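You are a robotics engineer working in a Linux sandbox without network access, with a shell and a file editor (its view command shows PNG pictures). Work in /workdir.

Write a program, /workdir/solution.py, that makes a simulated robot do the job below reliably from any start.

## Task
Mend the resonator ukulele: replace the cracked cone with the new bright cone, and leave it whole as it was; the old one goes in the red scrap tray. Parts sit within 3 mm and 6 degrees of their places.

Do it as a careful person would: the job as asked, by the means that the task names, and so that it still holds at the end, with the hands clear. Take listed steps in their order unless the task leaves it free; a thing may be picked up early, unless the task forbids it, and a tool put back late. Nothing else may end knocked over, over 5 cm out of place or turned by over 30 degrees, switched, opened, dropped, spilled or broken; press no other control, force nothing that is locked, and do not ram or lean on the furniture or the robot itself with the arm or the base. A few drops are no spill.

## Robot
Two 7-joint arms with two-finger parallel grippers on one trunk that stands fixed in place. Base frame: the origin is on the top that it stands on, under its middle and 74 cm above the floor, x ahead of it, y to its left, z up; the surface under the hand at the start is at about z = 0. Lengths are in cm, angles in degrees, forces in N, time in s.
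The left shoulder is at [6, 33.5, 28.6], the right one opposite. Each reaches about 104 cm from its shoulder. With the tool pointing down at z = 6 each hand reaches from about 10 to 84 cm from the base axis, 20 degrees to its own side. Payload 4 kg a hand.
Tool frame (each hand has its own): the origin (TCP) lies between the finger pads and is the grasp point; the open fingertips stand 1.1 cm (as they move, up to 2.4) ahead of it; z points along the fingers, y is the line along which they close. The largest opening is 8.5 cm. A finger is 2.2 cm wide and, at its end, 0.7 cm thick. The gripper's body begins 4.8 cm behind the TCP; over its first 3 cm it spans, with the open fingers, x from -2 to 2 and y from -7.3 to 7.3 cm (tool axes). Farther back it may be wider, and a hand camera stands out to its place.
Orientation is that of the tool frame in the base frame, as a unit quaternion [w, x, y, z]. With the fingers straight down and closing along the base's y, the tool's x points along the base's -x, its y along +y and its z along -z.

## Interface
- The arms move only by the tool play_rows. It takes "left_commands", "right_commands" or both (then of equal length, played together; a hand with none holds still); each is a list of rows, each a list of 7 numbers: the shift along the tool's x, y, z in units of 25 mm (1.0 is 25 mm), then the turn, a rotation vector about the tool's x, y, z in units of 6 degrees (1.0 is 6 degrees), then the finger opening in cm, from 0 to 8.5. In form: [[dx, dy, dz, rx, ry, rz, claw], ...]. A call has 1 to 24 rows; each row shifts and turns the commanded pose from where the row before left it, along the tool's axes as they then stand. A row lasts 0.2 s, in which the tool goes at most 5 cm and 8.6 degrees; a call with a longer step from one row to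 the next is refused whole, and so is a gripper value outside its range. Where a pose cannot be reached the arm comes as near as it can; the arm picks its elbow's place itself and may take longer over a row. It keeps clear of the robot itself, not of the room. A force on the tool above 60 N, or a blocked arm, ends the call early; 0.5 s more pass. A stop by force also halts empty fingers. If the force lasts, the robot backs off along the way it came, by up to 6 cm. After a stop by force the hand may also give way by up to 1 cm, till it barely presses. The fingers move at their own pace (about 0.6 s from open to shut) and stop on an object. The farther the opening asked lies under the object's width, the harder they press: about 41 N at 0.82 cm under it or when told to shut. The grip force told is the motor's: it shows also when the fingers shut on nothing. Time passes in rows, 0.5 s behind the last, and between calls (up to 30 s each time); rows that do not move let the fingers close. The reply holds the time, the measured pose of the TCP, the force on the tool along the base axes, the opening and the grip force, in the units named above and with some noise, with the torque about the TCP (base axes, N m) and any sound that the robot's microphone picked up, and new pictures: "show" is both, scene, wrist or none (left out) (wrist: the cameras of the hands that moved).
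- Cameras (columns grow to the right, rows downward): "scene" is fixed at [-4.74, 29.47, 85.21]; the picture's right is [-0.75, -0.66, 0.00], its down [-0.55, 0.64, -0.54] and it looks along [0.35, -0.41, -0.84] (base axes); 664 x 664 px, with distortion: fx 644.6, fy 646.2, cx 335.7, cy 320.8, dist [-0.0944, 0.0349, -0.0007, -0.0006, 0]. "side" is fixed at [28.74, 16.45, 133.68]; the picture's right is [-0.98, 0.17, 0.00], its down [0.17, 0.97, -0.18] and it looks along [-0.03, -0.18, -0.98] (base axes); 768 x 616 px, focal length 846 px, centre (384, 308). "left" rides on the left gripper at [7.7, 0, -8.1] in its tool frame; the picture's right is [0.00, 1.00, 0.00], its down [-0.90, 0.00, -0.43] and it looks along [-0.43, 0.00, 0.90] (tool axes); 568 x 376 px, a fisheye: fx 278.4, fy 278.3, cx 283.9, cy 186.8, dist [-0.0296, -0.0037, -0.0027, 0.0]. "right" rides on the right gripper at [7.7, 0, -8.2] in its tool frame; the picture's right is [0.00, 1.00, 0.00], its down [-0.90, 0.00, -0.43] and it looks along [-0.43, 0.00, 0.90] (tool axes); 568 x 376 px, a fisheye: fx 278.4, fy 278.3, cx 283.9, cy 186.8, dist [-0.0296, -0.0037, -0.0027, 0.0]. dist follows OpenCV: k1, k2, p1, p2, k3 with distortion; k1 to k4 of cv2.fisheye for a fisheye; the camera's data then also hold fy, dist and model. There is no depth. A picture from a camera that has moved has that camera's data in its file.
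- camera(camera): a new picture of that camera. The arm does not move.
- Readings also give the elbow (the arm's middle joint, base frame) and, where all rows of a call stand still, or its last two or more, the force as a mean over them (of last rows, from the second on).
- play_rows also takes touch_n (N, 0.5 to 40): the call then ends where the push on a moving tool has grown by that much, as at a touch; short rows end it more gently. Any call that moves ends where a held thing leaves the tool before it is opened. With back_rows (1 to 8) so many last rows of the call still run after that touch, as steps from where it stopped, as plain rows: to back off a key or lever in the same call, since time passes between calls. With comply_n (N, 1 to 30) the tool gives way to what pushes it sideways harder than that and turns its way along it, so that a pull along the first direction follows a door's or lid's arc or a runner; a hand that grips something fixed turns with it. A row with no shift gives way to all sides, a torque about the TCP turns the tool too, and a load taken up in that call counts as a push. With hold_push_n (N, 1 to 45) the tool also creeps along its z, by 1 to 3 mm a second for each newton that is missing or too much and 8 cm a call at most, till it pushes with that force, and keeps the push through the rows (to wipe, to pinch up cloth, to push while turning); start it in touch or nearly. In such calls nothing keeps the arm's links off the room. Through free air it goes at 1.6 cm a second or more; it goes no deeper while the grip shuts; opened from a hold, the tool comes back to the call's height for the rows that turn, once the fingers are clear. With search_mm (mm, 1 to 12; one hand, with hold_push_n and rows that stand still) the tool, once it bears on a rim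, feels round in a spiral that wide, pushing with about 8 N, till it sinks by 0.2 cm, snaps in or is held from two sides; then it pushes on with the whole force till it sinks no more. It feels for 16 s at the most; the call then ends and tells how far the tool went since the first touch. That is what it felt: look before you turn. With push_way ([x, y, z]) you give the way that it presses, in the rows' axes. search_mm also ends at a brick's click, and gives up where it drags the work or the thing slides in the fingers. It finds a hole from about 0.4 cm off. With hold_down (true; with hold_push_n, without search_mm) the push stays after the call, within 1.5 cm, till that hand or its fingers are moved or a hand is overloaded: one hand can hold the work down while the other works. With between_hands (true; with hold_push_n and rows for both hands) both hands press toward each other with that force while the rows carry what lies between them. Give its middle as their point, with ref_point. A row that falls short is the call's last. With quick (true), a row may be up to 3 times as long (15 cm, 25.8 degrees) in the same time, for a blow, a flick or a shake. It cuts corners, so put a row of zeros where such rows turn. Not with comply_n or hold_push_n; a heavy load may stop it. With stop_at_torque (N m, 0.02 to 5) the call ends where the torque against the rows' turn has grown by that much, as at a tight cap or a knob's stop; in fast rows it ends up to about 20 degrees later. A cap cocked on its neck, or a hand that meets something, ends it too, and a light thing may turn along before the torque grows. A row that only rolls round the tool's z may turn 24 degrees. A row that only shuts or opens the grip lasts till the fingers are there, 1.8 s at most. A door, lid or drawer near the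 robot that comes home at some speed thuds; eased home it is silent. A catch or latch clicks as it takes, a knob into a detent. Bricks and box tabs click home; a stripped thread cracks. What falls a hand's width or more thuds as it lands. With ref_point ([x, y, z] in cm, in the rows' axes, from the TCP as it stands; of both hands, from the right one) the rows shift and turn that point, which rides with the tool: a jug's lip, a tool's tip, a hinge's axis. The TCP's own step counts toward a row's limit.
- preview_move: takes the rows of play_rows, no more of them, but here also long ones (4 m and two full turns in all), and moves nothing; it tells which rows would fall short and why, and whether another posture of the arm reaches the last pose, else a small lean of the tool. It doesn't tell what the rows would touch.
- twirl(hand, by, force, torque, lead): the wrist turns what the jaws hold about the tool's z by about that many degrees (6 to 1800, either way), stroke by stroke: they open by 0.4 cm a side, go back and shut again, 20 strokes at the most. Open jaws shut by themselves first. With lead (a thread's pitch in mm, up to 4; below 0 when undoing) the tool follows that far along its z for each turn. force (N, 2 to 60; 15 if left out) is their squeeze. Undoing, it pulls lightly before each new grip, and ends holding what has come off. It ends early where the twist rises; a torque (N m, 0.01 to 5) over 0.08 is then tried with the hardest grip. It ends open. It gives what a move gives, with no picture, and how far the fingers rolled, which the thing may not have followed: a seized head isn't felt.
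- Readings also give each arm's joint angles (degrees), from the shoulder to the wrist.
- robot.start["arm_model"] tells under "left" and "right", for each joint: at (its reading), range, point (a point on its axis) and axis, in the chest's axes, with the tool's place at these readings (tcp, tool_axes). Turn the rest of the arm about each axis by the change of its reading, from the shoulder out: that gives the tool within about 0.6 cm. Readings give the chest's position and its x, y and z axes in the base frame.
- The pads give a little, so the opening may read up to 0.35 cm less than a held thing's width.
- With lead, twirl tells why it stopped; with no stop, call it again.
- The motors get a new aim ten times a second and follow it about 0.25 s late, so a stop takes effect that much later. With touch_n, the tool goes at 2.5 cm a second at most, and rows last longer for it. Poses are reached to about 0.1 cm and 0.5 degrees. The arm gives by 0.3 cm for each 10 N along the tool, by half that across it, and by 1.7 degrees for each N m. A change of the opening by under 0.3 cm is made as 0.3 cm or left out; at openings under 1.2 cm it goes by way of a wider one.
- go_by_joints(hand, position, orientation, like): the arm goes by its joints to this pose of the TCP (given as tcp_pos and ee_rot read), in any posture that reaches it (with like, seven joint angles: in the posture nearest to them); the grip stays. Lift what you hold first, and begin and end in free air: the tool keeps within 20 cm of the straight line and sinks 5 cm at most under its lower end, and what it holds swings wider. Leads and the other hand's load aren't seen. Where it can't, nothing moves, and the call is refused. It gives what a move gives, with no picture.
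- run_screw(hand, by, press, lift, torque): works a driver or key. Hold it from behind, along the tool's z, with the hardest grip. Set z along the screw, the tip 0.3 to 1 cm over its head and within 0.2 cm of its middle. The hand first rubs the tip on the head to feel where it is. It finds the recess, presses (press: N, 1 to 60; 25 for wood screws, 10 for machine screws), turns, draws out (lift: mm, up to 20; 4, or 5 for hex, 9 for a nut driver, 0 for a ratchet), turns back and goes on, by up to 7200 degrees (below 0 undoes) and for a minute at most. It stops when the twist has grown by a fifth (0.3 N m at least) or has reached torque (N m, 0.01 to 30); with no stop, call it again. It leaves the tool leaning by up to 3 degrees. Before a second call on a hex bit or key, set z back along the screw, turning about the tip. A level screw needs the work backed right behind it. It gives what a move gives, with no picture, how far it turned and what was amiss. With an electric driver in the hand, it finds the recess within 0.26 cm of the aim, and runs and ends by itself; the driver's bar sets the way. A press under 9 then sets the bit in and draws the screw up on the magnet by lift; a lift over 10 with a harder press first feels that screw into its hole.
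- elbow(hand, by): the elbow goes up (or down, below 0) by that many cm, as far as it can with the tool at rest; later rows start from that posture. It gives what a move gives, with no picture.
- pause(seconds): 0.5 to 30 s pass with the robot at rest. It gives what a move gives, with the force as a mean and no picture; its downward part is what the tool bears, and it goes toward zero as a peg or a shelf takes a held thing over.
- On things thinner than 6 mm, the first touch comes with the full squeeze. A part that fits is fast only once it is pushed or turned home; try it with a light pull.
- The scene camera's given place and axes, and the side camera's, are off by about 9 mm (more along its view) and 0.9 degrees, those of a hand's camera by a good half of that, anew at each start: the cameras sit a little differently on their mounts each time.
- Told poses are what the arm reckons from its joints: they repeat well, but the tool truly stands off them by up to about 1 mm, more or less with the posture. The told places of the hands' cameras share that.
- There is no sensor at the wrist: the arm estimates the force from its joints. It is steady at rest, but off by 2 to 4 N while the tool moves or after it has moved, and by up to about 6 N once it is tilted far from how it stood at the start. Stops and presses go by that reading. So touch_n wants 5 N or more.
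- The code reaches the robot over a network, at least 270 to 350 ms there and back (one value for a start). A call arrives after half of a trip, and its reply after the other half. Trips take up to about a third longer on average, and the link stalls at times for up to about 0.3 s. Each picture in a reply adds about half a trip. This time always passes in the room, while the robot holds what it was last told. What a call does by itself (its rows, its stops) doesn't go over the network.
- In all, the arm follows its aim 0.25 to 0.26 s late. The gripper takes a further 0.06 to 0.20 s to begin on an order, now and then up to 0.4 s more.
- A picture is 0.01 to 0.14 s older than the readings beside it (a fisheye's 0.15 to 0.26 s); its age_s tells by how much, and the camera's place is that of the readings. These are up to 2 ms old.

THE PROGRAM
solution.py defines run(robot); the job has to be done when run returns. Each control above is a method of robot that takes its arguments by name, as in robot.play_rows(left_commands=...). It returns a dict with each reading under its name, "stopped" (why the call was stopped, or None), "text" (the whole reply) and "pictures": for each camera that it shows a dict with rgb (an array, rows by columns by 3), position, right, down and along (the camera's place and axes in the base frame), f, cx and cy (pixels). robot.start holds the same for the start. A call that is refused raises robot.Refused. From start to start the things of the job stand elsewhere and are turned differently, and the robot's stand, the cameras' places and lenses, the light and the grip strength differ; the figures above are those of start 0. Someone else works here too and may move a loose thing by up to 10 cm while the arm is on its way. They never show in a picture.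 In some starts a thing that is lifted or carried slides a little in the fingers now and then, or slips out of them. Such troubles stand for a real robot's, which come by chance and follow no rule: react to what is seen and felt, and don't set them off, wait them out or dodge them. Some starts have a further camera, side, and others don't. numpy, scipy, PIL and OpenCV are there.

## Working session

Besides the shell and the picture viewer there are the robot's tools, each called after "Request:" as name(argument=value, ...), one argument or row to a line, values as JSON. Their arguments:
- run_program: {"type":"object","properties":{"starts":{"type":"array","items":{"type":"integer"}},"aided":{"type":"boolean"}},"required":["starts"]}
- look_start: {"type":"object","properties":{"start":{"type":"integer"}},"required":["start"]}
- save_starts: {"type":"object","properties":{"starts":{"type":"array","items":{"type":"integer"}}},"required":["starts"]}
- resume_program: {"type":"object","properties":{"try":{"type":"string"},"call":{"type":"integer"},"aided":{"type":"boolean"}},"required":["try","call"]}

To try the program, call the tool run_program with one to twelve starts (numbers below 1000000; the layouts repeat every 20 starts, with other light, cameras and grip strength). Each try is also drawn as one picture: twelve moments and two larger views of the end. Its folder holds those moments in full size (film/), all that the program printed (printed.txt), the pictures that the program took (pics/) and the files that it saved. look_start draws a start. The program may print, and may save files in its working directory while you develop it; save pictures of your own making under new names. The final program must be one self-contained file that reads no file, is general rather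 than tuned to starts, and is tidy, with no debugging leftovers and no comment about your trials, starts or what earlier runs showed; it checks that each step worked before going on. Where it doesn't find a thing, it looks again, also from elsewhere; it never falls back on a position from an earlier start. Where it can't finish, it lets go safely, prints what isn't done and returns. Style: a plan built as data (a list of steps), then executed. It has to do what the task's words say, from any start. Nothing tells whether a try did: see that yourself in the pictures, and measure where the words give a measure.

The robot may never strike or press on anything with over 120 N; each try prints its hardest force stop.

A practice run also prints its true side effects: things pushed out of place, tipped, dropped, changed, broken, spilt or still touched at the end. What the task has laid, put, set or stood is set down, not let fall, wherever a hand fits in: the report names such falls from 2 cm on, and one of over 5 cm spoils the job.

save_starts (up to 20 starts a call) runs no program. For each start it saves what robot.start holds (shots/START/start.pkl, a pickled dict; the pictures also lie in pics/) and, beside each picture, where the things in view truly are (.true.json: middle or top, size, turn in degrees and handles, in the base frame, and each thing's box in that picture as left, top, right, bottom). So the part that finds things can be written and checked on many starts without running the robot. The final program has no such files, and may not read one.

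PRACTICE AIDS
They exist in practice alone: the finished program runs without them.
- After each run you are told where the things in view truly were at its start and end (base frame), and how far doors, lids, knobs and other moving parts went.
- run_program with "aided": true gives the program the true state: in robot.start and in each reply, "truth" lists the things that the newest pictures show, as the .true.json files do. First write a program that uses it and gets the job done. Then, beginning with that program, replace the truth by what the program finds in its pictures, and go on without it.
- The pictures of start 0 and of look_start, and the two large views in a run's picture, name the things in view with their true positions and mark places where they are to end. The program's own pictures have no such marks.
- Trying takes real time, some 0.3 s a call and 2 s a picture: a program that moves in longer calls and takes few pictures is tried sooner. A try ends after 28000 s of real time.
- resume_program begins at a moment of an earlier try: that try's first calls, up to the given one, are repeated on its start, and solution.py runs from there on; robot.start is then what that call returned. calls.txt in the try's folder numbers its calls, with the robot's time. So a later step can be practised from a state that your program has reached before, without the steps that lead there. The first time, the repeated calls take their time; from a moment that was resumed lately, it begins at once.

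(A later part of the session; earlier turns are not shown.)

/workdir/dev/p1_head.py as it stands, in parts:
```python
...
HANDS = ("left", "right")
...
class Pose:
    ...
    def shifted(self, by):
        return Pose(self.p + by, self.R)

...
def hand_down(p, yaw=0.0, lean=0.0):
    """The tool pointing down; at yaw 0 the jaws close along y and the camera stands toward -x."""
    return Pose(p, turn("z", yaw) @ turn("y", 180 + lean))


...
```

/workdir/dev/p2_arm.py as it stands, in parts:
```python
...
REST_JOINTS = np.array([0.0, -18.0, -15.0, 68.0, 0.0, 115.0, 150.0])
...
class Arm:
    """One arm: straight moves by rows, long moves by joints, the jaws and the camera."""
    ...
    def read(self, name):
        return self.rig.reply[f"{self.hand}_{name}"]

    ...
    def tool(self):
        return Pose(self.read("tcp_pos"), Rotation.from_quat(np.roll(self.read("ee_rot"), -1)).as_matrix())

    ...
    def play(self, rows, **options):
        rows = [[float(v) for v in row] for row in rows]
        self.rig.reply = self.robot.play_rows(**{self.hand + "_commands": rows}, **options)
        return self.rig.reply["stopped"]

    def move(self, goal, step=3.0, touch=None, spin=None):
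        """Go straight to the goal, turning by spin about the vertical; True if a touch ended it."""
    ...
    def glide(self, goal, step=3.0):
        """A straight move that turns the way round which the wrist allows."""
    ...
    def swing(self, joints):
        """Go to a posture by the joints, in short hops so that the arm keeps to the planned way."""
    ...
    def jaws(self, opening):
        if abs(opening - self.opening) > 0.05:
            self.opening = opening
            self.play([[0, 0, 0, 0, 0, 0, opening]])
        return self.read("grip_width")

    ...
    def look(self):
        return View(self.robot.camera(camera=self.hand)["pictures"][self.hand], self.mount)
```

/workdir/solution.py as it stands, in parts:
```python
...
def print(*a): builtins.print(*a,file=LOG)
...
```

```bash
cd /workdir; head -14 runs/006_start3/log.txt | cut -c1-200; tail -12 runs/006_start12/log.txt | cut -c1-150; tail -8 runs/006_start5/calls.txt; grep -h 'put cover' runs/006*/log.txt | awk '{printf "%s ",$NF}'
cat > dev/e5.py <<'E'
class View:
    def __init__(self, pic, mount): self.pic = pic
class Rig:
    def __init__(s, robot):
        s.robot = robot; s.reply = robot.start
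        s.arms = {h: Arm(s, h) for h in HANDS}
def run(robot):
    rig = Rig(robot); L, R = rig.arms['left'], rig.arms['right']
    def say(tag):
        r = rig.reply
        extra = [l[:150] for l in r['text'].split('\n') if not l.startswith(('left', 'right', 'chest', 't:', 'taken'))]
        T = {t['name']: t for t in r['truth'] if 'centre' in t}
        print(tag, L.tool.p, L.read('contact_force'), L.read('grip_width'), [(T[n]['centre'], T[n]['tilt']) for n in ('cover plate', 'resonator ukulele') if n in T], extra, [k for k in r if not k.startswith(('left','right','chest')) and k not in ('text','truth','pictures','t','stopped')])
    W = np.array([39.8, -4.5])
    R.swing(REST_JOINTS); L.glide(hand_down([*W, 14.5])); L.look(); L.jaws(4)
    L.move(hand_down([*W, 10.1]), 1); say('at'); L.jaws(0); say('shut')
    for z in (10.2, 10.3, 10.4, 10.6, 10.8, 11.2):
        L.move(hand_down([*W, z]), 0.1); say('pull')
    L.move(hand_down([*W, 9.6]), 0.1, touch=6); say('touch')
    for f in (8, 14, 20, 28):
        L.play([[0, 0, 0, 0, 0, 0, 0]] * 8, hold_push_n=f); say(f'push {f}')
    L.aim = L.tool
    for dz in (0.1, 0.1, 0.1, 0.1, 0.2):
        L.move(L.aim.shifted([0, 0, dz]), 0.1); say('pull')
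E
cat dev/p1_head.py dev/p2_arm.py dev/e5.py > solution.py
```

```text
[ -1.8 -18.3 -15.5  68.1  -0.8 115.  151. ]
[ 45.8  30.9  -3.5  81.2   2.1  68.3 130.5] ['bright cone', 'bridge biscuit', 'cover plate', 'cracked cone', 'resonator ukulele', 'red scrap tray', 'ukulele leaflet']
grip cover plate 1.8
  inhand shut cover plate [-0.07  0.01  3.03] 0 0 1.8 17.3
   TEXT play_rows ['heard: pop']
  inhand up1 cover plate [-0.08 -0.06  3.05] 0 0 1.8 18.8
  inhand up cover plate [-0.08  0.    3.06] 0 1 1.8 20.3
  inhand via cover plate [-0.09 -0.01  3.56] 0 0 1.8 23.5
  inhand over cover plate [-0.1 -0.   3.6] 0 0 1.8 26.3
  inhand low cover plate [-0.01 -0.02  3.59] 0 0 1.8 29.0
TROUBLE the cover plate left the fingers stopped in row 3 (left hand): the force on the tool changed by as much as was asked; the commanded pose now lies on the row's line, as far along as the tool go
{'bright cone': ([27.3, 16.5, 1.6], -90.0, 0), 'bridge biscuit': ([39.8, -4.5, 7.2], -90.0, 0), 'cover plate': ([54.8, 39.6, 1.9], -55.0, 0), 'cracked cone': ([39.8, -4.5, 5.0], -90.0, 0)}
  inhand over bridge biscuit [-0.02 -0.03  2.83] 0 0 0.4 156.3
  inhand low bridge biscuit [-0.06  0.06  2.82] 0 0 0.4 157.9
put bridge biscuit True 0.05
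  inhand down bridge biscuit [-0.04 -0.03  2.8 ] 0 0 0.4 160.6
grip cover plate 1.81
  inhand shut cover plate [0.03 0.01 3.15] 0 0 1.81 177.3
  inhand up1 cover plate [-0.    0.06  3.21] 0 0 1.81 178.7
  inhand up cover plate [0.01 0.01 3.19] 0 0 1.81 180.8
  inhand via cover plate [0.07 0.02 3.88] 0 0 1.81 182.9
   TEXT play_rows ['stopped in row 7 (left hand): the held thing left the tool; the commanded pose is now the measured one']
TROUBLE the cover plate left the fingers stopped in row 7 (left hand): the held thing left the tool; the commanded pose is now the measured one [39.82
{'bright cone': ([39.8, -4.4, 5.0], -90.0, 0), 'bridge biscuit': ([39.8, -4.4, 7.2], -90.0, 0), 'cover plate': ([39.8, 17.7, 8.5], -90.0, 0), 'cracked
100 182.3 s play_rows
101 184.3 s play_rows
102 187.6 s play_rows
103 189.0 s play_rows
104 191.7 s play_rows
105 193.1 s play_rows
106 194.6 s play_rows
107 196.9 s play_rows
0.01 0.22 0.05 0.13 0.12 0.09 0.2 0.08 0.19 0.09 0.16 0.03 0.24 0.1 0.18 0.1 0.15 0.09 0.17 0.1 0.17 
```

Request:
run_program(
  starts=[0],
  aided=true,
)

```text
start 0: the program ran to its end; ended at 38 s after 22 calls; force stops 0; side effects: uke cover is still touched; picture: runs/007_start0/film.png
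truly, at the start (base frame, cm): bright cone middle [27.3, 16.5, 1.6], turned -90.0 degrees; bridge biscuit middle [39.8, -4.5, 7.2], turned -90.0 degrees; cover plate middle [39.8, -4.5, 7.4], turned -90.0 degrees; cracked cone middle [39.8, -4.5, 5.0], turned -90.0 degrees; red scrap tray top [31.3, -28.0, 0.4], turned 90.0 degrees; resonator ukulele middle [39.8, 14.5, 3.5], turned -90.0 degrees; ukulele leaflet middle [62.6, 2.9, 13.3], turned -91.0 degrees; red scrap tray middle [31.3, -28.0, 1.0], turned -90.0 degrees
truly, at the end (base frame, cm): bright cone middle [27.3, 16.5, 1.6], turned -90.0 degrees; bridge biscuit middle [39.8, -4.5, 7.2], turned -90.0 degrees; cover plate middle [39.8, -4.5, 7.4], turned -90.0 degrees; cracked cone middle [39.8, -4.5, 5.0], turned -90.0 degrees; red scrap tray top [31.3, -28.0, 0.4], turned 90.0 degrees; resonator ukulele middle [39.8, 14.5, 3.5], turned -90.0 degrees; ukulele leaflet middle [62.6, 2.9, 13.3], turned -91.0 degrees; red scrap tray middle [31.3, -28.0, 1.0], turned -90.0 degrees
at [39.77 -4.51 10.13] [-0.8, 1.5, 1.0] 3.96 [([39.8, -4.5, 7.4], 0), ([39.8, 14.5, 3.5], 0)] [] []
shut [39.79 -4.47 10.13] [-1.3, 2.7, 0.8] 1.77 [([39.8, -4.5, 7.4], 0), ([39.8, 14.5, 3.5], 0)] [] []
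pull [39.77 -4.49 10.31] [-1.0, 1.5, -2.6] 1.77 [([39.8, -4.5, 7.6], 0), ([39.8, 14.5, 3.5], 0)] ['heard: pop'] ['heard']
pull [39.78 -4.48 10.36] [-1.3, 1.1, -2.4] 1.77 [([39.8, -4.5, 7.6], 1), ([39.8, 14.5, 3.5], 0)] [] []
pull [39.79 -4.51 10.4 ] [-1.1, 0.7, -2.6] 1.77 [([39.8, -4.5, 7.6], 0), ([39.8, 14.5, 3.5], 0)] [] []
pull [39.83 -4.52 10.6 ] [-0.9, -0.1, -1.9] 1.77 [([39.8, -4.5, 7.8], 0), ([39.8, 14.5, 3.5], 0)] [] []
pull [39.85 -4.5  10.85] [-1.2, 0.1, -2.7] 1.77 [([39.9, -4.5, 8.1], 0), ([39.8, 14.5, 3.5], 0)] [] []
pull [39.8  -4.49 11.17] [-1.3, 0.8, -3.1] 1.77 [([39.8, -4.5, 8.4], 1), ([39.8, 14.5, 3.5], 0)] [] []
touch [39.79 -4.51 10.23] [-0.8, -0.4, -1.1] 1.77 [([39.8, -4.5, 7.5], 0), ([39.8, 14.5, 3.5], 0)] ["stopped in row 14 (left hand): the force on the tool changed by as much as was asked; the commanded pose now lies on the row's line, as far along as t"] ['stopped in row 14 (left hand)']
push 8 [39.79 -4.53 10.22] [-2.5, 2.0, 8.0] 1.77 [([39.8, -4.6, 7.5], 0), ([39.8, 14.5, 3.5], 0)] [] []
push 14 [39.8  -4.54 10.21] [-3.7, 3.6, 13.7] 1.77 [([39.8, -4.6, 7.5], 0), ([39.8, 14.5, 3.5], 0)] [] []
push 20 [39.77 -4.49 10.11] [-4.8, 5.1, 18.8] 1.77 [([39.8, -4.5, 7.4], 0), ([39.8, 14.5, 3.5], 0)] ['heard: snap'] ['heard']
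push 28 [39.77 -4.49 10.11] [-6.7, 8.0, 29.0] 1.77 [([39.8, -4.5, 7.4], 0), ([39.8, 14.5, 3.5], 0)] [] []
pull [39.75 -4.48 10.11] [-5.8, 6.7, 25.2] 1.77 [([39.8, -4.5, 7.4], 0), ([39.8, 14.5, 3.5], 0)] [] []
pull [39.75 -4.48 10.11] [-5.9, 7.0, 24.9] 1.77 [([39.8, -4.5, 7.4], 0), ([39.8, 14.5, 3.5], 0)] [] []
pull [39.75 -4.48 10.11] [-5.8, 6.5, 24.0] 1.77 [([39.8, -4.5, 7.4], 0), ([39.8, 14.5, 3.5], 0)] [] []
pull [39.75 -4.48 10.11] [-5.6, 6.4, 22.4] 1.77 [([39.8, -4.5, 7.4], 0), ([39.8, 14.5, 3.5], 0)] [] []
pull [39.75 -4.48 10.11] [-4.8, 5.5, 19.1] 1.77 [([39.8, -4.5, 7.4], 0), ([39.8, 14.5, 3.5], 0)] [] []
```

```bash
cd /workdir && ls . dev tmp runs | head -100 && cat dev/p1_head.py dev/p2_arm.py
```

```text
.:
dev
pics
runs
shots
solution.py
start0
tmp

dev:
base.py
cam.py
e1.py
e2.py
e3.py
e4.py
e5.py
kin.py
mont.py
p1_head.py
p2_arm.py

runs:
002_start0
003_start0
004_start0
005_start1
005_start10
005_start13
005_start6
006_start11
006_start12
006_start14
006_start15
006_start16
006_start2
006_start3
006_start4
006_start5
006_start7
006_start8
006_start9
007_start0

tmp:
a.png
b.png
ba.py
geo.py
geo2.py
m0.png
m1.png
m2.png
scene0.png
scene1.png
side0.png
side1.png
slips.py
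tr.py
x.npy
xl.npy
"""Replace the cracked cone of a resonator ukulele with the bright one.

The cover plate and the bridge biscuit are lifted off and set aside, the cracked cone goes into
the red tray, and the bright cone, the biscuit and the plate are stacked back into the well.
Lengths are in cm and angles in degrees, in the robot's base frame unless said otherwise.
"""
from collections import namedtuple

import cv2
import numpy as np
from scipy import ndimage
from scipy.optimize import least_squares
from scipy.spatial.transform import Rotation

UP = np.array([0.0, 0.0, 1.0])
HANDS = ("left", "right")


class Trouble(Exception):
    """A step did not work out; the message tells why."""


class Dropped(Trouble):
    """The held part has left the fingers."""


# ------------------------------------------------------------------------------------ poses

def turn(axis, degrees):
    return Rotation.from_euler(axis, degrees, degrees=True).as_matrix()


def unit(v):
    return v / (np.linalg.norm(v, axis=-1, keepdims=True) + 1e-12)


def wrap(degrees, period=360.0):
    return (degrees + period / 2) % period - period / 2


def tilt_onto(axis):
    """The smallest rotation that takes the vertical to this axis."""
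    about = np.cross(UP, axis)
    return Rotation.from_rotvec(unit(about) * np.arctan2(np.linalg.norm(about), axis[2])).as_matrix()


class Pose:
    """A position and a rotation matrix."""

    def __init__(self, p, R=np.eye(3)):
        self.p, self.R = np.array(p, float), np.array(R, float)

    def __mul__(self, other):
        return Pose(self(other.p), self.R @ other.R)

    def __call__(self, points):
        return np.asarray(points) @ self.R.T + self.p

    def inverse(self):
        return Pose(-self.p @ self.R, self.R.T)

    def shifted(self, by):
        return Pose(self.p + by, self.R)

    def at_height(self, z):
        return Pose([*self.p[:2], z], self.R)

    def nudged(self, x):
        """Shifted by x[:3] and turned by the rotation vector x[3:6], both along its own axes."""
        return self * Pose(x[:3], Rotation.from_rotvec(x[3:6]).as_matrix())

    def gap(self, other):
        """Distance and angle to another pose."""
        angle = Rotation.from_matrix(self.R.T @ other.R).magnitude()
        return np.linalg.norm(self.p - other.p), np.degrees(angle)

    @property
    def tilt(self):
        return np.degrees(np.arccos(np.clip(self.R[2, 2], -1, 1)))

    @property
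    def yaw(self):
        level = tilt_onto(self.R[:, 2]).T @ self.R
        return np.degrees(np.arctan2(level[1, 0], level[0, 0]))


def level(x, y, z, yaw=0.0):
    return Pose([x, y, z], turn("z", yaw))


def hand_down(p, yaw=0.0, lean=0.0):
    """The tool pointing down; at yaw 0 the jaws close along y and the camera stands toward -x."""
    return Pose(p, turn("z", yaw) @ turn("y", 180 + lean))


def hand_yaw(tool):
    return Pose(tool.p, tool.R @ turn("y", 180)).yaw


# ------------------------------------------------------------------------------------- arms

# Corners of the open gripper and its camera, in the tool frame.
HAND_OUTLINE = np.array([[0, 0, 2.4], [0, 7.3, -5], [0, -7.3, -5], [0, 5, 1], [0, -5, 1], [10, 0, -8]], float)
# Upper arm leaning back and hand high: the whole top is then free for the other arm.
REST_JOINTS = np.array([0.0, -18.0, -15.0, 68.0, 0.0, 115.0, 150.0])


class Chain:
    """Kinematics of one arm, from the model that the robot tells."""

    def __init__(self, start, hand):
        model = start["arm_model"][hand]
        chest = Pose(start["chest position"], np.array(start["chest axes"]).T)
        self.at, self.range = np.array(model["at"]), np.array(model["range"])
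        self.points, self.axes = chest(model["point"]), unit(np.array(model["axis"]) @ chest.R.T)
        self.tool = chest * Pose(model["tcp"], Rotation.from_quat(np.roll(start[hand + "_ee_rot"], -1)).as_matrix())
        self.shoulder = self.points[1]

    def forward(self, joints):
        """For rows of joint angles: tool positions, tool rotations, joint points and joint axes."""
        joints = np.atleast_2d(joints)
        R, t = np.tile(np.eye(3), (len(joints), 1, 1)), np.zeros((len(joints), 3))
        points, axes = [], []
        for point, axis, angle in zip(self.points, self.axes, np.radians(joints - self.at).T):
            points.append(R @ point + t)
            axes.append(R @ axis)
            R = R @ Rotation.from_rotvec(np.outer(angle, axis)).as_matrix()
            t = points[-1] - R @ point
        return R @ self.tool.p + t, R @ self.tool.R, np.stack(points, 1), np.stack(axes, 1)

    def pose(self, joints):
        p, R, _, _ = self.forward(joints)
        return Pose(p[0], R[0])

    def bearing(self, p):
        return np.degrees(np.arctan2(p[1] - self.shoulder[1], p[0] - self.shoulder[0]))

    def solve(self, tool, spare=6.0):
        """The elbow-up posture that reaches the pose with some degrees to spare, or None."""
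        joints = np.array([self.bearing(tool.p - 25 * tool.R[:, 2]) * self.axes[0, 2], 30, 0, 90, 0, 60, 0])
        joints[6] = self.axes[0, 2] * (hand_yaw(tool) - hand_yaw(self.pose(joints)))
        for _ in range(40):
            p, R, points, axes = (a[0] for a in self.forward(joints))
            miss = np.r_[tool.p - p, 20 * Rotation.from_matrix(tool.R @ R.T).as_rotvec()]
            if np.linalg.norm(miss) < 0.02:
                joints = wrap(joints)
                free = (joints > self.range[:, 0] + spare) & (joints < self.range[:, 1] - spare)
                return joints if free.all() and joints[3] > 20 else None
            J = np.vstack([np.cross(axes, p - points).T, 20 * axes.T]) * [1, 1, 0.2, 1, 1, 1, 1]
            step = np.degrees(J.T @ np.linalg.solve(J @ J.T + 4 * np.eye(6), miss)) * [1, 1, 0.2, 1, 1, 1, 1]
            joints = joints + step * min(1.0, 20 / np.abs(step).max())
        return None

    def outline(self, joints):
        """Elbow, wrist and the hand's corners for rows of joint angles."""
        p, R, points, _ = self.forward(joints)
        return np.concatenate([points[:, [3, 5]], p[:, None] + HAND_OUTLINE @ R.transpose(0, 2, 1)], 1)

    def route(self, start, goal):
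        """Postures from start to goal that stay inboard, high and off the trunk.

        Nothing is known of the walls, so the arm goes no farther out, ahead or down than its own
        shoulder line or than the two ends of the way show to be free.
        """
        side = np.sign(self.shoulder[1])
        ends = self.outline([start, goal])
        out = np.maximum((ends[..., 1] * side).max(0), abs(self.shoulder[1]) + 1.0) + 0.3
        out[2:] = max(out[2:].max(), abs(self.shoulder[1]) + 5.0)
        ahead, low = max(ends[..., 0].max() + 2.0, self.shoulder[0] + 42.0), min(ends[..., 2].min() - 0.5, 30.0)

        def cost(way):
            steps = np.vstack([np.linspace(a, b, 20) for a, b in zip(way, way[1:])])
            pts = self.outline(steps)
            near_post = np.minimum(14.0 - pts[..., 0], 24.0 - pts[..., 1] * side)
            excess = (pts[..., 1] * side - out, pts[..., 0] - ahead, low - pts[..., 2],
                      near_post - max(near_post[0].max(), near_post[-1].max(), 0.0))
            return sum(max(e.max(), 0.0) for e in excess), np.abs(np.diff(way, axis=0)).max(1).sum()

        if cost([start, goal])[0] == 0:
            return [start, goal]
        # With the upper arm upright the first and third joints can unwind against each other.
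        upright = [np.array([q[0], 0, wrap(q[0] - 20), 75, 0, 105, q[6]]) for q in (start, goal)]
        best = min(np.linspace(start, goal, 4), np.array([start, *upright, goal]), key=cost)
        excess, length = cost(best)
        random = np.random.default_rng(0)
        for attempt in range(2000):
            way = best.copy()
            way[1:3] += random.normal(0, random.choice([3, 10, 30]), (2, 7)) * (random.random((2, 7)) < 0.4)
            way[1:3] = np.clip(way[1:3], self.range[:, 0] + 5, self.range[:, 1] - 5)
            e, l = cost(way)
            if 200 * e + l < 200 * excess + length:
                best, excess, length = way, e, l
            if excess == 0 and attempt > 200:
                break
        if excess > 0.5:
            raise Trouble("no safe way for the arm")
        return list(best)


class Arm:
    """One arm: straight moves by rows, long moves by joints, the jaws and the camera."""

    def __init__(self, rig, hand):
        self.rig, self.robot, self.hand = rig, rig.robot, hand
        self.chain = Chain(rig.robot.start, hand)
        self.aim = self.tool            # the pose that the robot was last told
        self.opening = min(self.read("grip_width"), 8.5)
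        self.mount = np.zeros(6)        # how the camera truly sits against its told place
        self.holding = None

    def read(self, name):
        return self.rig.reply[f"{self.hand}_{name}"]

    @property
    def tool(self):
        return Pose(self.read("tcp_pos"), Rotation.from_quat(np.roll(self.read("ee_rot"), -1)).as_matrix())

    @property
    def joints(self):
        return np.array(self.read("joint angles"), float)

    def play(self, rows, **options):
        rows = [[float(v) for v in row] for row in rows]
        self.rig.reply = self.robot.play_rows(**{self.hand + "_commands": rows}, **options)
        return self.rig.reply["stopped"]

    def move(self, goal, step=3.0, touch=None, spin=None):
        """Go straight to the goal, turning by spin about the vertical; True if a touch ended it."""
        start = self.aim
        if spin is None:
            spin = wrap(hand_yaw(goal) - hand_yaw(start))
        rest = Rotation.from_matrix((turn("z", spin) @ start.R).T @ goal.R).as_rotvec()
        swing = abs(spin) + np.degrees(np.linalg.norm(rest))
        count = int(np.ceil(max(np.linalg.norm(goal.p - start.p) / step, swing / 7.0, 1.0)))
        way = [Pose(start.p + s * (goal.p - start.p),
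                    turn("z", s * spin) @ start.R @ Rotation.from_rotvec(s * rest).as_matrix())
               for s in np.linspace(0, 1, count + 1)]
        steps = [a.inverse() * b for a, b in zip(way, way[1:])]
        rows = [[*s.p / 2.5, *Rotation.from_matrix(s.R).as_rotvec(degrees=True) / 6, self.opening] for s in steps]
        for first in range(0, count, 24):
            stopped = self.play(rows[first:first + 24], **({"touch_n": touch} if touch else {}))
            self.aim = way[min(first + 24, count)]
            distance, angle = self.tool.gap(self.aim)
            if stopped or distance > 0.8 or angle > 3:
                self.aim = self.tool
                self.check_hold()
                if stopped and touch and "force" in stopped:
                    return True
                raise Trouble(f"the {self.hand} hand did not get there: {stopped or 'it fell short'}")
        # The told pose is known only through the readings, which scatter a little round it.
        seen = self.aim.inverse() * self.tool
        self.aim = self.aim.nudged(0.5 * np.r_[seen.p, Rotation.from_matrix(seen.R).as_rotvec()])
        self.check_hold()
        return False

    def glide(self, goal, step=3.0):
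        """A straight move that turns the way round which the wrist allows."""
        joints = self.chain.solve(goal)
        spin = wrap(hand_yaw(goal) - hand_yaw(self.aim))
        if joints is not None:
            roll = (joints[6] - self.joints[6]) * self.chain.axes[0, 2]
            wanted = roll + self.chain.bearing(goal.p) - self.chain.bearing(self.aim.p)
            spin += 360 * np.round((wanted - spin) / 360)
        self.move(goal, step, spin=spin)

    def rise(self, z):
        if self.aim.p[2] < z - 0.1:
            self.move(self.aim.at_height(z), step=1.5)

    def swing(self, joints):
        """Go to a posture by the joints, in short hops so that the arm keeps to the planned way."""
        way = self.chain.route(self.joints, joints)
        for a, b in zip(way, way[1:]):
            hops = int(np.ceil(np.abs((b - a) * [1, 1, 1, 1, 1, 1, 0.5]).max() / 45))
            for like in np.linspace(a, b, hops + 1)[1:]:
                goal = self.chain.pose(like)
                self.rig.reply = self.robot.go_by_joints(
                    hand=self.hand, position=goal.p.tolist(), like=like.tolist(),
                    orientation=np.roll(Rotation.from_matrix(goal.R).as_quat(), 1).tolist())
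                self.aim = self.tool
                if self.rig.reply["stopped"]:
                    raise Trouble(f"the {self.hand} arm was stopped: {self.rig.reply['stopped']}")

    def jaws(self, opening):
        if abs(opening - self.opening) > 0.05:
            self.opening = opening
            self.play([[0, 0, 0, 0, 0, 0, opening]])
        return self.read("grip_width")

    def check_hold(self):
        if self.holding and abs(self.read("grip_width") - self.holding.width) > 0.3:
            part, self.holding = self.holding, None
            raise Dropped(f"the {part.name} left the fingers")

    def look(self):
        return View(self.robot.camera(camera=self.hand)["pictures"][self.hand], self.mount)
```

```bash
cd /workdir && cat dev/e4.py dev/cam.py dev/mont.py tmp/geo.py tmp/geo2.py
```

```text
import pickle, builtins
LOG=open('log.txt','w',buffering=1)
def print(*a): builtins.print(*a,file=LOG)
class View:
    def __init__(self, pic, mount): self.pic = pic
Part = namedtuple('Part', 'name width gripz open half')
COVER = Part('cover plate', 1.8, 5.0, 4.0, 1.95)
BISC = Part('bridge biscuit', 0.41, 3.85, 3.0, 1.1)
OLD = Part('cracked cone', 3.81, 4.5, 6.0, 1.55)
NEW = Part('bright cone', 3.81, 4.5, 6.0, 1.55)
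class Spy:
    def __init__(s, robot): s.r = robot; s.start = robot.start; s.Refused = robot.Refused; s.T = {}; s.note(robot.start); s.pics = []
    def note(s, r):
        for t in r.get('truth', []):
            if 'centre' in t: s.T[t['name']] = t
    def __getattr__(s, n):
        def f(**kw):
            r = getattr(s.r, n)(**kw); s.note(r)
            if n == 'camera': s.pics.append((r['pictures'], dict(s.T)))
            extra = [l for l in r['text'].split('\n') if not l.startswith(('left', 'right', 'chest', 't:', 'taken'))]
            if extra and 'changed by as much' not in extra[0]: print('   TEXT', n, extra)
            return r
        return f
class Rig:
    def __init__(s, robot):
        s.robot = robot; s.reply = robot.start
        s.arms = {h: Arm(s, h) for h in HANDS}
def run(robot):
    spy = Spy(robot); rig = Rig(spy); L, R = rig.arms['left'], rig.arms['right']
    def tp(name):
        return np.array(spy.T[name]['centre'])
    def inhand(a, part, tag):
        t = spy.T[part.name]; d = a.tool.inverse()(np.array(t['centre']))
        print('  inhand', tag, part.name, np.round(d, 2), round(wrap(t['yaw'] + 90 - hand_yaw(a.tool))), t['tilt'], a.read('grip_width'), rig.reply['t'])
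    def pick(a, part, yaw=None):
        for attempt in range(3):
            c = tp(part.name); y = wrap(spy.T[part.name]['yaw'] + 90) if yaw is None else yaw
            g = hand_down(c + [0, 0, part.gripz - part.half], y)
            a.rise(14.5); a.jaws(part.open); a.glide(g.at_height(14.5)); 
            if attempt == 0 and part is NEW: a.look()
            for dz in (6, 4, 2.5, 0):
                if g.p[2] + dz < 14: a.move(g.shifted([0, 0, dz]), 1.5)
                if np.linalg.norm(tp(part.name) - c) > 0.3:
                    print('MOVED', part.name, c, tp(part.name), spy.T[part.name]['yaw'], 'at dz', dz); break
            else: break
        print('grip', part.name, a.jaws(0)); a.holding = part; inhand(a, part, 'shut')
        a.move(g.shifted([0, 0, 1]), .4); inhand(a, part, 'up1')
        a.move(g.at_height(14.5), 1.5); inhand(a, part, 'up')
    def put(a, part, xy, z, yaw, via=None):
        if via is not None: a.glide(hand_down([*via, 14.5], yaw)); inhand(a, part, 'via')
        a.glide(hand_down([*xy, 14.5], yaw)); inhand(a, part, 'over')
        a.move(hand_down([*xy, min(12.5, z + part.gripz + (3.2 if z == 3.4 else 1.2))], yaw), 1.0); inhand(a, part, 'low')
        d = tp(part.name)[:2] - xy
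        if np.linalg.norm(d) > 0.12: xy = xy - d; a.move(hand_down([*xy, a.aim.p[2]], yaw))
        t = a.move(hand_down([*xy, z + part.gripz - .5], yaw), 0.2, touch=6)
        print('put', part.name, t, round(a.tool.p[2] - z - part.gripz, 2)); inhand(a, part, 'down')
        a.holding = None; a.jaws(part.open); a.rise(14.5)
    try:
        W = tp('cover plate')[:2]
        if R.aim.p[1] < -30: R.move(Pose([R.aim.p[0], -30, R.aim.p[2]], R.aim.R))
        L.swing(REST_JOINTS); R.swing(REST_JOINTS); print(R.joints)
        L.swing(L.chain.solve(hand_down([*W, 22], 0))); L.look(); print(L.joints, list(spy.T))
        C = W + [15, 44]; B = W + [-2, 38]
        B = W + [-11, 36] if W[0] > 37 else W + [13, 30.]
        B = W + [-15.5, -3]
        pick(L, COVER); put(L, COVER, C, 0, 35, W + [0, 36]); L.move(hand_down([*(W + [0, 36]), 14.5], 35))
        pick(L, BISC); put(L, BISC, B, 0, 0)
        pick(L, OLD); put(L, OLD, tp('red scrap tray')[:2], 0.4, -35)
        L.glide(hand_down([*W, 20], 0)); L.look(); L.swing(REST_JOINTS)
        R.swing(R.chain.solve(hand_down([*W, 22], 0))); R.look()
        pick(R, NEW, 0); put(R, NEW, tp('resonator ukulele')[:2] - [0, 19], 3.4, 0); R.rise(22); R.swing(REST_JOINTS)
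        L.swing(L.chain.solve(hand_down([*W, 22], 0))); L.look()
        pick(L, BISC); put(L, BISC, tp(NEW.name)[:2], 6.1, 0)
        L.glide(hand_down([*(W + [0, 36]), 14.5], 35)); L.look()
        pick(L, COVER); put(L, COVER, tp('resonator ukulele')[:2] - [0, 19], 5.4, 0, W + [0, 36])
        L.rise(25); print('DONE')
    except Trouble as e:
        print('TROUBLE', e, rig.reply['stopped'], L.tool.p, R.tool.p)
        spy.pause(seconds=1); L.look(); R.look(); spy.camera(camera='scene')
    print({k: (t['centre'], t['yaw'], t['tilt']) for k, t in spy.T.items() if k in (COVER.name, BISC.name, OLD.name, NEW.name)})
import numpy as np, cv2, json
from scipy.spatial.transform import Rotation as Rot
class Cam:
    def __init__(s, pic, fix=None):
        s.pic=pic
        s.rgb=pic.get('rgb')
        s.p=np.array(pic['position'],float)
        R=np.array([pic['right'],pic['down'],pic['along']],float).T
        u,_,vt=np.linalg.svd(R); s.R=u@vt
        if fix is not None:
            s.p=s.p+s.R@fix[:3]; s.R=s.R@Rot.from_rotvec(fix[3:6]).as_matrix()
        s.f=np.array([pic['f'],pic.get('fy',pic['f'])]); s.c=np.array([pic['cx'],pic['cy']])
        s.d=np.array(pic.get('dist',[0]*5),float); s.fish=pic.get('model')=='fisheye'
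    def proj(s,P):
        q=(np.asarray(P,float)-s.p)@s.R
        if s.fish:
            r=np.hypot(q[...,0],q[...,1])+1e-12; t=np.arctan2(r,q[...,2]); t2=t*t
            td=t*(1+t2*(s.d[0]+t2*(s.d[1]+t2*(s.d[2]+t2*s.d[3]))))
            return q[...,:2]*(td/r)[...,None]*s.f+s.c
        x=q[...,0]/q[...,2];y=q[...,1]/q[...,2];r2=x*x+y*y;k1,k2,p1,p2,k3=s.d
        g=1+r2*(k1+r2*(k2+r2*k3))
        return np.stack([x*g+2*p1*x*y+p2*(r2+2*x*x),y*g+p1*(r2+2*y*y)+2*p2*x*y],-1)*s.f+s.c
    def ray(s,uv):
        m=(np.asarray(uv,float)-s.c)/s.f
        if s.fish:
            td=np.hypot(m[...,0],m[...,1])+1e-12;t=td.copy()
            for _ in range(12):
                t2=t*t;t=td/(1+t2*(s.d[0]+t2*(s.d[1]+t2*(s.d[2]+t2*s.d[3]))))
            q=np.concatenate([m*(np.sin(t)/td)[...,None],np.cos(t)[...,None]],-1)
        else:
            x=m.copy()
            for _ in range(12):
                r2=(x*x).sum(-1,keepdims=True);x=m/(1+r2*(s.d[0]+r2*(s.d[1]+r2*s.d[4])))
            q=np.concatenate([x,np.ones_like(x[...,:1])],-1);q/=np.linalg.norm(q,axis=-1,keepdims=True)
        return q@s.R.T
    def onz(s,uv,z):
        d=s.ray(uv);return s.p+d*((z-s.p[2])/d[...,2])[...,None]
def load(f):
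    p=json.load(open(f[:-4]+'.json'));p['rgb']=cv2.imread(f)[...,::-1].copy();return p
def topview(cam,c,half,z,res):
    g=np.arange(-half,half,res)
    X,Y=np.meshgrid(c[0]+g,c[1]+g,indexing='ij')
    Z=z(np.hypot(X-c[0],Y-c[1])) if callable(z) else np.full_like(X,z)
    uv=cam.proj(np.stack([X,Y,Z],-1)).astype(np.float32)
    return cv2.remap(cam.rgb,uv[...,0],uv[...,1],cv2.INTER_CUBIC)
import sys,cv2,numpy as np
def mont(files,out,cols=3,s=1.0,labels=None):
    ims=[]
    for k,f in enumerate(files):
        im=cv2.imread(f) if isinstance(f,str) else f.copy()
        if s!=1: im=cv2.resize(im,None,fx=s,fy=s,interpolation=cv2.INTER_CUBIC if s>1 else cv2.INTER_AREA)
        lab=labels[k] if labels else (f.split('/')[-1][:-4] if isinstance(f,str) else str(k))
        cv2.putText(im,lab,(5,18),0,0.55,(0,255,255),1,cv2.LINE_AA)
        ims.append(im)
    H=max(i.shape[0] for i in ims);W=max(i.shape[1] for i in ims)
    ims=[cv2.copyMakeBorder(i,0,H-i.shape[0],0,W-i.shape[1],0) for i in ims]
    while len(ims)%cols: ims.append(np.zeros_like(ims[0]))
    cv2.imwrite(out,np.vstack([np.hstack(ims[j:j+cols]) for j in range(0,len(ims),cols)]))
if __name__=='__main__':
    mont(sys.argv[4:],sys.argv[1],int(sys.argv[2]),float(sys.argv[3]))
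import sys;sys.path.insert(0,'dev')
from cam import *
import pickle
from scipy.optimize import least_squares
from scipy import ndimage as ndi
from mont import mont
np.set_printoptions(precision=3,suppress=True,linewidth=150)
log=pickle.load(open('runs/003_start0/log.pkl','rb'))
L=[(t,r['pictures'][c]) for t,c,r in log if c=='left']
def dots(rgb):
    g=rgb.astype(np.float32).mean(2)
    bg=cv2.morphologyEx(g,cv2.MORPH_CLOSE,cv2.getStructuringElement(cv2.MORPH_ELLIPSE,(13,13)))
    d=(bg-g)/(bg+10)
    lab,n=ndi.label(d>0.35);out=[]
    for i,sl in enumerate(ndi.find_objects(lab)):
        m=lab[sl]==i+1
        if 4<=m.sum()<=100 and max(m.shape)<=12 and bg[sl][m].mean()>110:
            w=(d[sl]-0.3)*m;yy,xx=np.mgrid[sl]
            out.append([(xx*w).sum()/w.sum(),(yy*w).sum()/w.sum()])
    return np.array(out)
pics=[p for t,p in L[:5]];D=[dots(p['rgb']) for p in pics]
base=np.load('tmp/x.npy')[9:].reshape(9,3)
def model(base,pose):
    return np.vstack([base@Rot.from_euler('z',22.5+45*k+pose[2],degrees=True).as_matrix().T for k in range(8)])+[pose[0],pose[1],0]
def match(x,tol):
    M=model(x[9:36].reshape(9,3),x[6:9]);out=[]
    for p,d in zip(pics,D):
        uv=Cam(p,x[:6]).proj(M);dd=np.linalg.norm(uv[:,None]-d[None],axis=2)
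        j=dd.argmin(1);ok=dd.min(1)<tol;out.append((np.nonzero(ok)[0],d[j[ok]]))
    return out
def res(x,m,intr=False):
    M=model(x[9:36].reshape(9,3),x[6:9]);r=[]
    for p,(i,d) in zip(pics,m):
        c=Cam(p,x[:6])
        if intr: c.f=c.f*(1+x[36]);c.c=c.c+x[37:39];c.d=c.d+[x[39],0,0,0]
        r.append((c.proj(M[i])-d).ravel())
    return np.concatenate(r+[[x[9+13]*100]])
best=None
for dx in np.arange(-.9,1,.3):
  for dy in np.arange(-.9,1,.3):
    x=np.r_[dx,dy,0,0,0,0,39.8,-4.5,0,base.ravel()];n=sum(len(i) for i,_ in match(x,3))
    if best is None or n>best[0]: best=(n,x)
x=best[1]
for tol in [5,4,3,2,2]:
    m=match(x,tol);s=least_squares(res,x,args=(m,),loss='soft_l1',f_scale=0.5);x=s.x
if __name__=='__main__':
    print([len(i) for i,_ in m],np.sqrt((s.fun**2).mean()))
    print(x[:3],np.degrees(x[3:6]),x[6:9]);B=x[9:].reshape(9,3);print(np.c_[B,np.hypot(B[:,0],B[:,1]),np.degrees(np.arctan2(B[:,1],B[:,0]))])
    k=0
    for i,d in m:
        r=s.fun[k:k+2*len(i)].reshape(-1,2);k+=2*len(i);print(r.mean(0),r.std(0))
    s2=least_squares(res,np.r_[x,0,0,0,0],args=(m,True),loss='soft_l1',f_scale=0.5);print(np.sqrt((s2.fun**2).mean()),s2.x[:9],s2.x[36:],s2.x[9+14])
    np.save('tmp/xl.npy',x)
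    ims=[cv2.resize(L[k][1]['rgb'][y0:y0+150,x0:x0+200,::-1],None,fx=4,fy=4,interpolation=cv2.INTER_CUBIC) for k,x0,y0 in [(11,190,120),(12,190,120),(13,190,120),(14,190,100),(19,190,110),(23,190,170)]]
    ims=[(255*(i/255.)**0.6).astype(np.uint8) for i in ims]
    mont(ims,'tmp/a.png',2)
    mont([p['rgb'][...,::-1] for t,p in L[29:35]],'tmp/b.png',3,1.1)
exec(open('tmp/geo.py').read().split("if __name__")[0])
fix=x[:6]
def cam(k): return Cam(L[k][1],fix)
def edges(c,P,Pout,half):
    uv=c.proj(P);n=c.proj(Pout)-uv
    t=np.gradient(uv,axis=0);t/=np.linalg.norm(t,axis=1,keepdims=True);nn=np.c_[-t[:,1],t[:,0]];nn*=np.sign((nn*n).sum(1))[:,None]
    s=np.arange(-half,half+.01,.25)
    q=(uv[:,None]+nn[:,None]*s[None,:,None]).astype(np.float32)
    im=cv2.GaussianBlur(c.rgb.astype(np.float32),(0,0),0.7)
    im=(im/255)**GAM
    pr=cv2.remap(im,q[...,0],q[...,1],cv2.INTER_CUBIC)
    g=np.linalg.norm(pr[:,4:]-pr[:,:-4],axis=2);j=g.argmax(1);ok=(j>0)&(j<g.shape[1]-1)
    return uv+nn*s[j+2][:,None],nn,ok&(uv[:,1]>5)&(uv[:,1]<300)
def circ(p,a): return np.c_[p[0]+p[2]*np.cos(a),p[1]+p[2]*np.sin(a),np.full_like(a,p[3])]
def fit(ks,p,fixz=None,name='',arc=(0,360),halfs=(5,3,2.5,2.5)):
    p=np.array(p,float);a=np.radians(np.linspace(*arc,120))
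    for half in halfs:
        E=[(cam(k),)+edges(cam(k),circ(p,a),circ(p+[0,0,.1,0],a),half) for k in ks]
        def r(p): return np.concatenate([((c.proj(circ(p,a))-e)*n).sum(1)[ok] for c,e,n,ok in E]+[[0 if fixz is None else 100*(p[3]-fixz)]])
        s=least_squares(r,p,loss='cauchy',f_scale=0.4);p=s.x
    print(name,p,np.median(abs(s.fun)),len(s.fun));return p
for GAM in (1,2.2):
    C=[39.93,-4.58]
    fit([0,1,2,3,4],C+[8.6,6.1],name='cover rim')
    fit([0,1,2,3,4],C+[2.85,7.25],name='cover hole')
    fit([10,11,12,13,14,30],C+[7.75,6],name='well rim')
    fit([10,11,12,21,22],C+[7.55,3.5],name='cone in well',arc=(-120,120))
    fit([10,11,12,13,14],C+[2.2,7.2],name='biscuit top')
    fit([21,22,23],C+[1.9,6.5],name='cup outer')
    fit([21,22,23],C+[1.25,6.5],name='cup inner')
    fit([21,22,23],C+[1.25,6.5],6.5,name='cup inner')
    fit([31],[27.4,16.45,7.55,0.05],0.05,name='bright rim')
    fit([32,34],[28.0,22.55,7.55,0.05],name='bright rim')
    fit([32,34],[28.0,22.55,1.9,3.1],name='bright cup')
    fit([32,34],[28.0,22.55,1.25,3.1],name='bright cup in')
    fit([10,11,12],C+[10.3,5.9],name='body',arc=(-200,20))
    fit([19,20],[21.1,-3.1,2.2,1.1],1.1,name='biscuit')
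```

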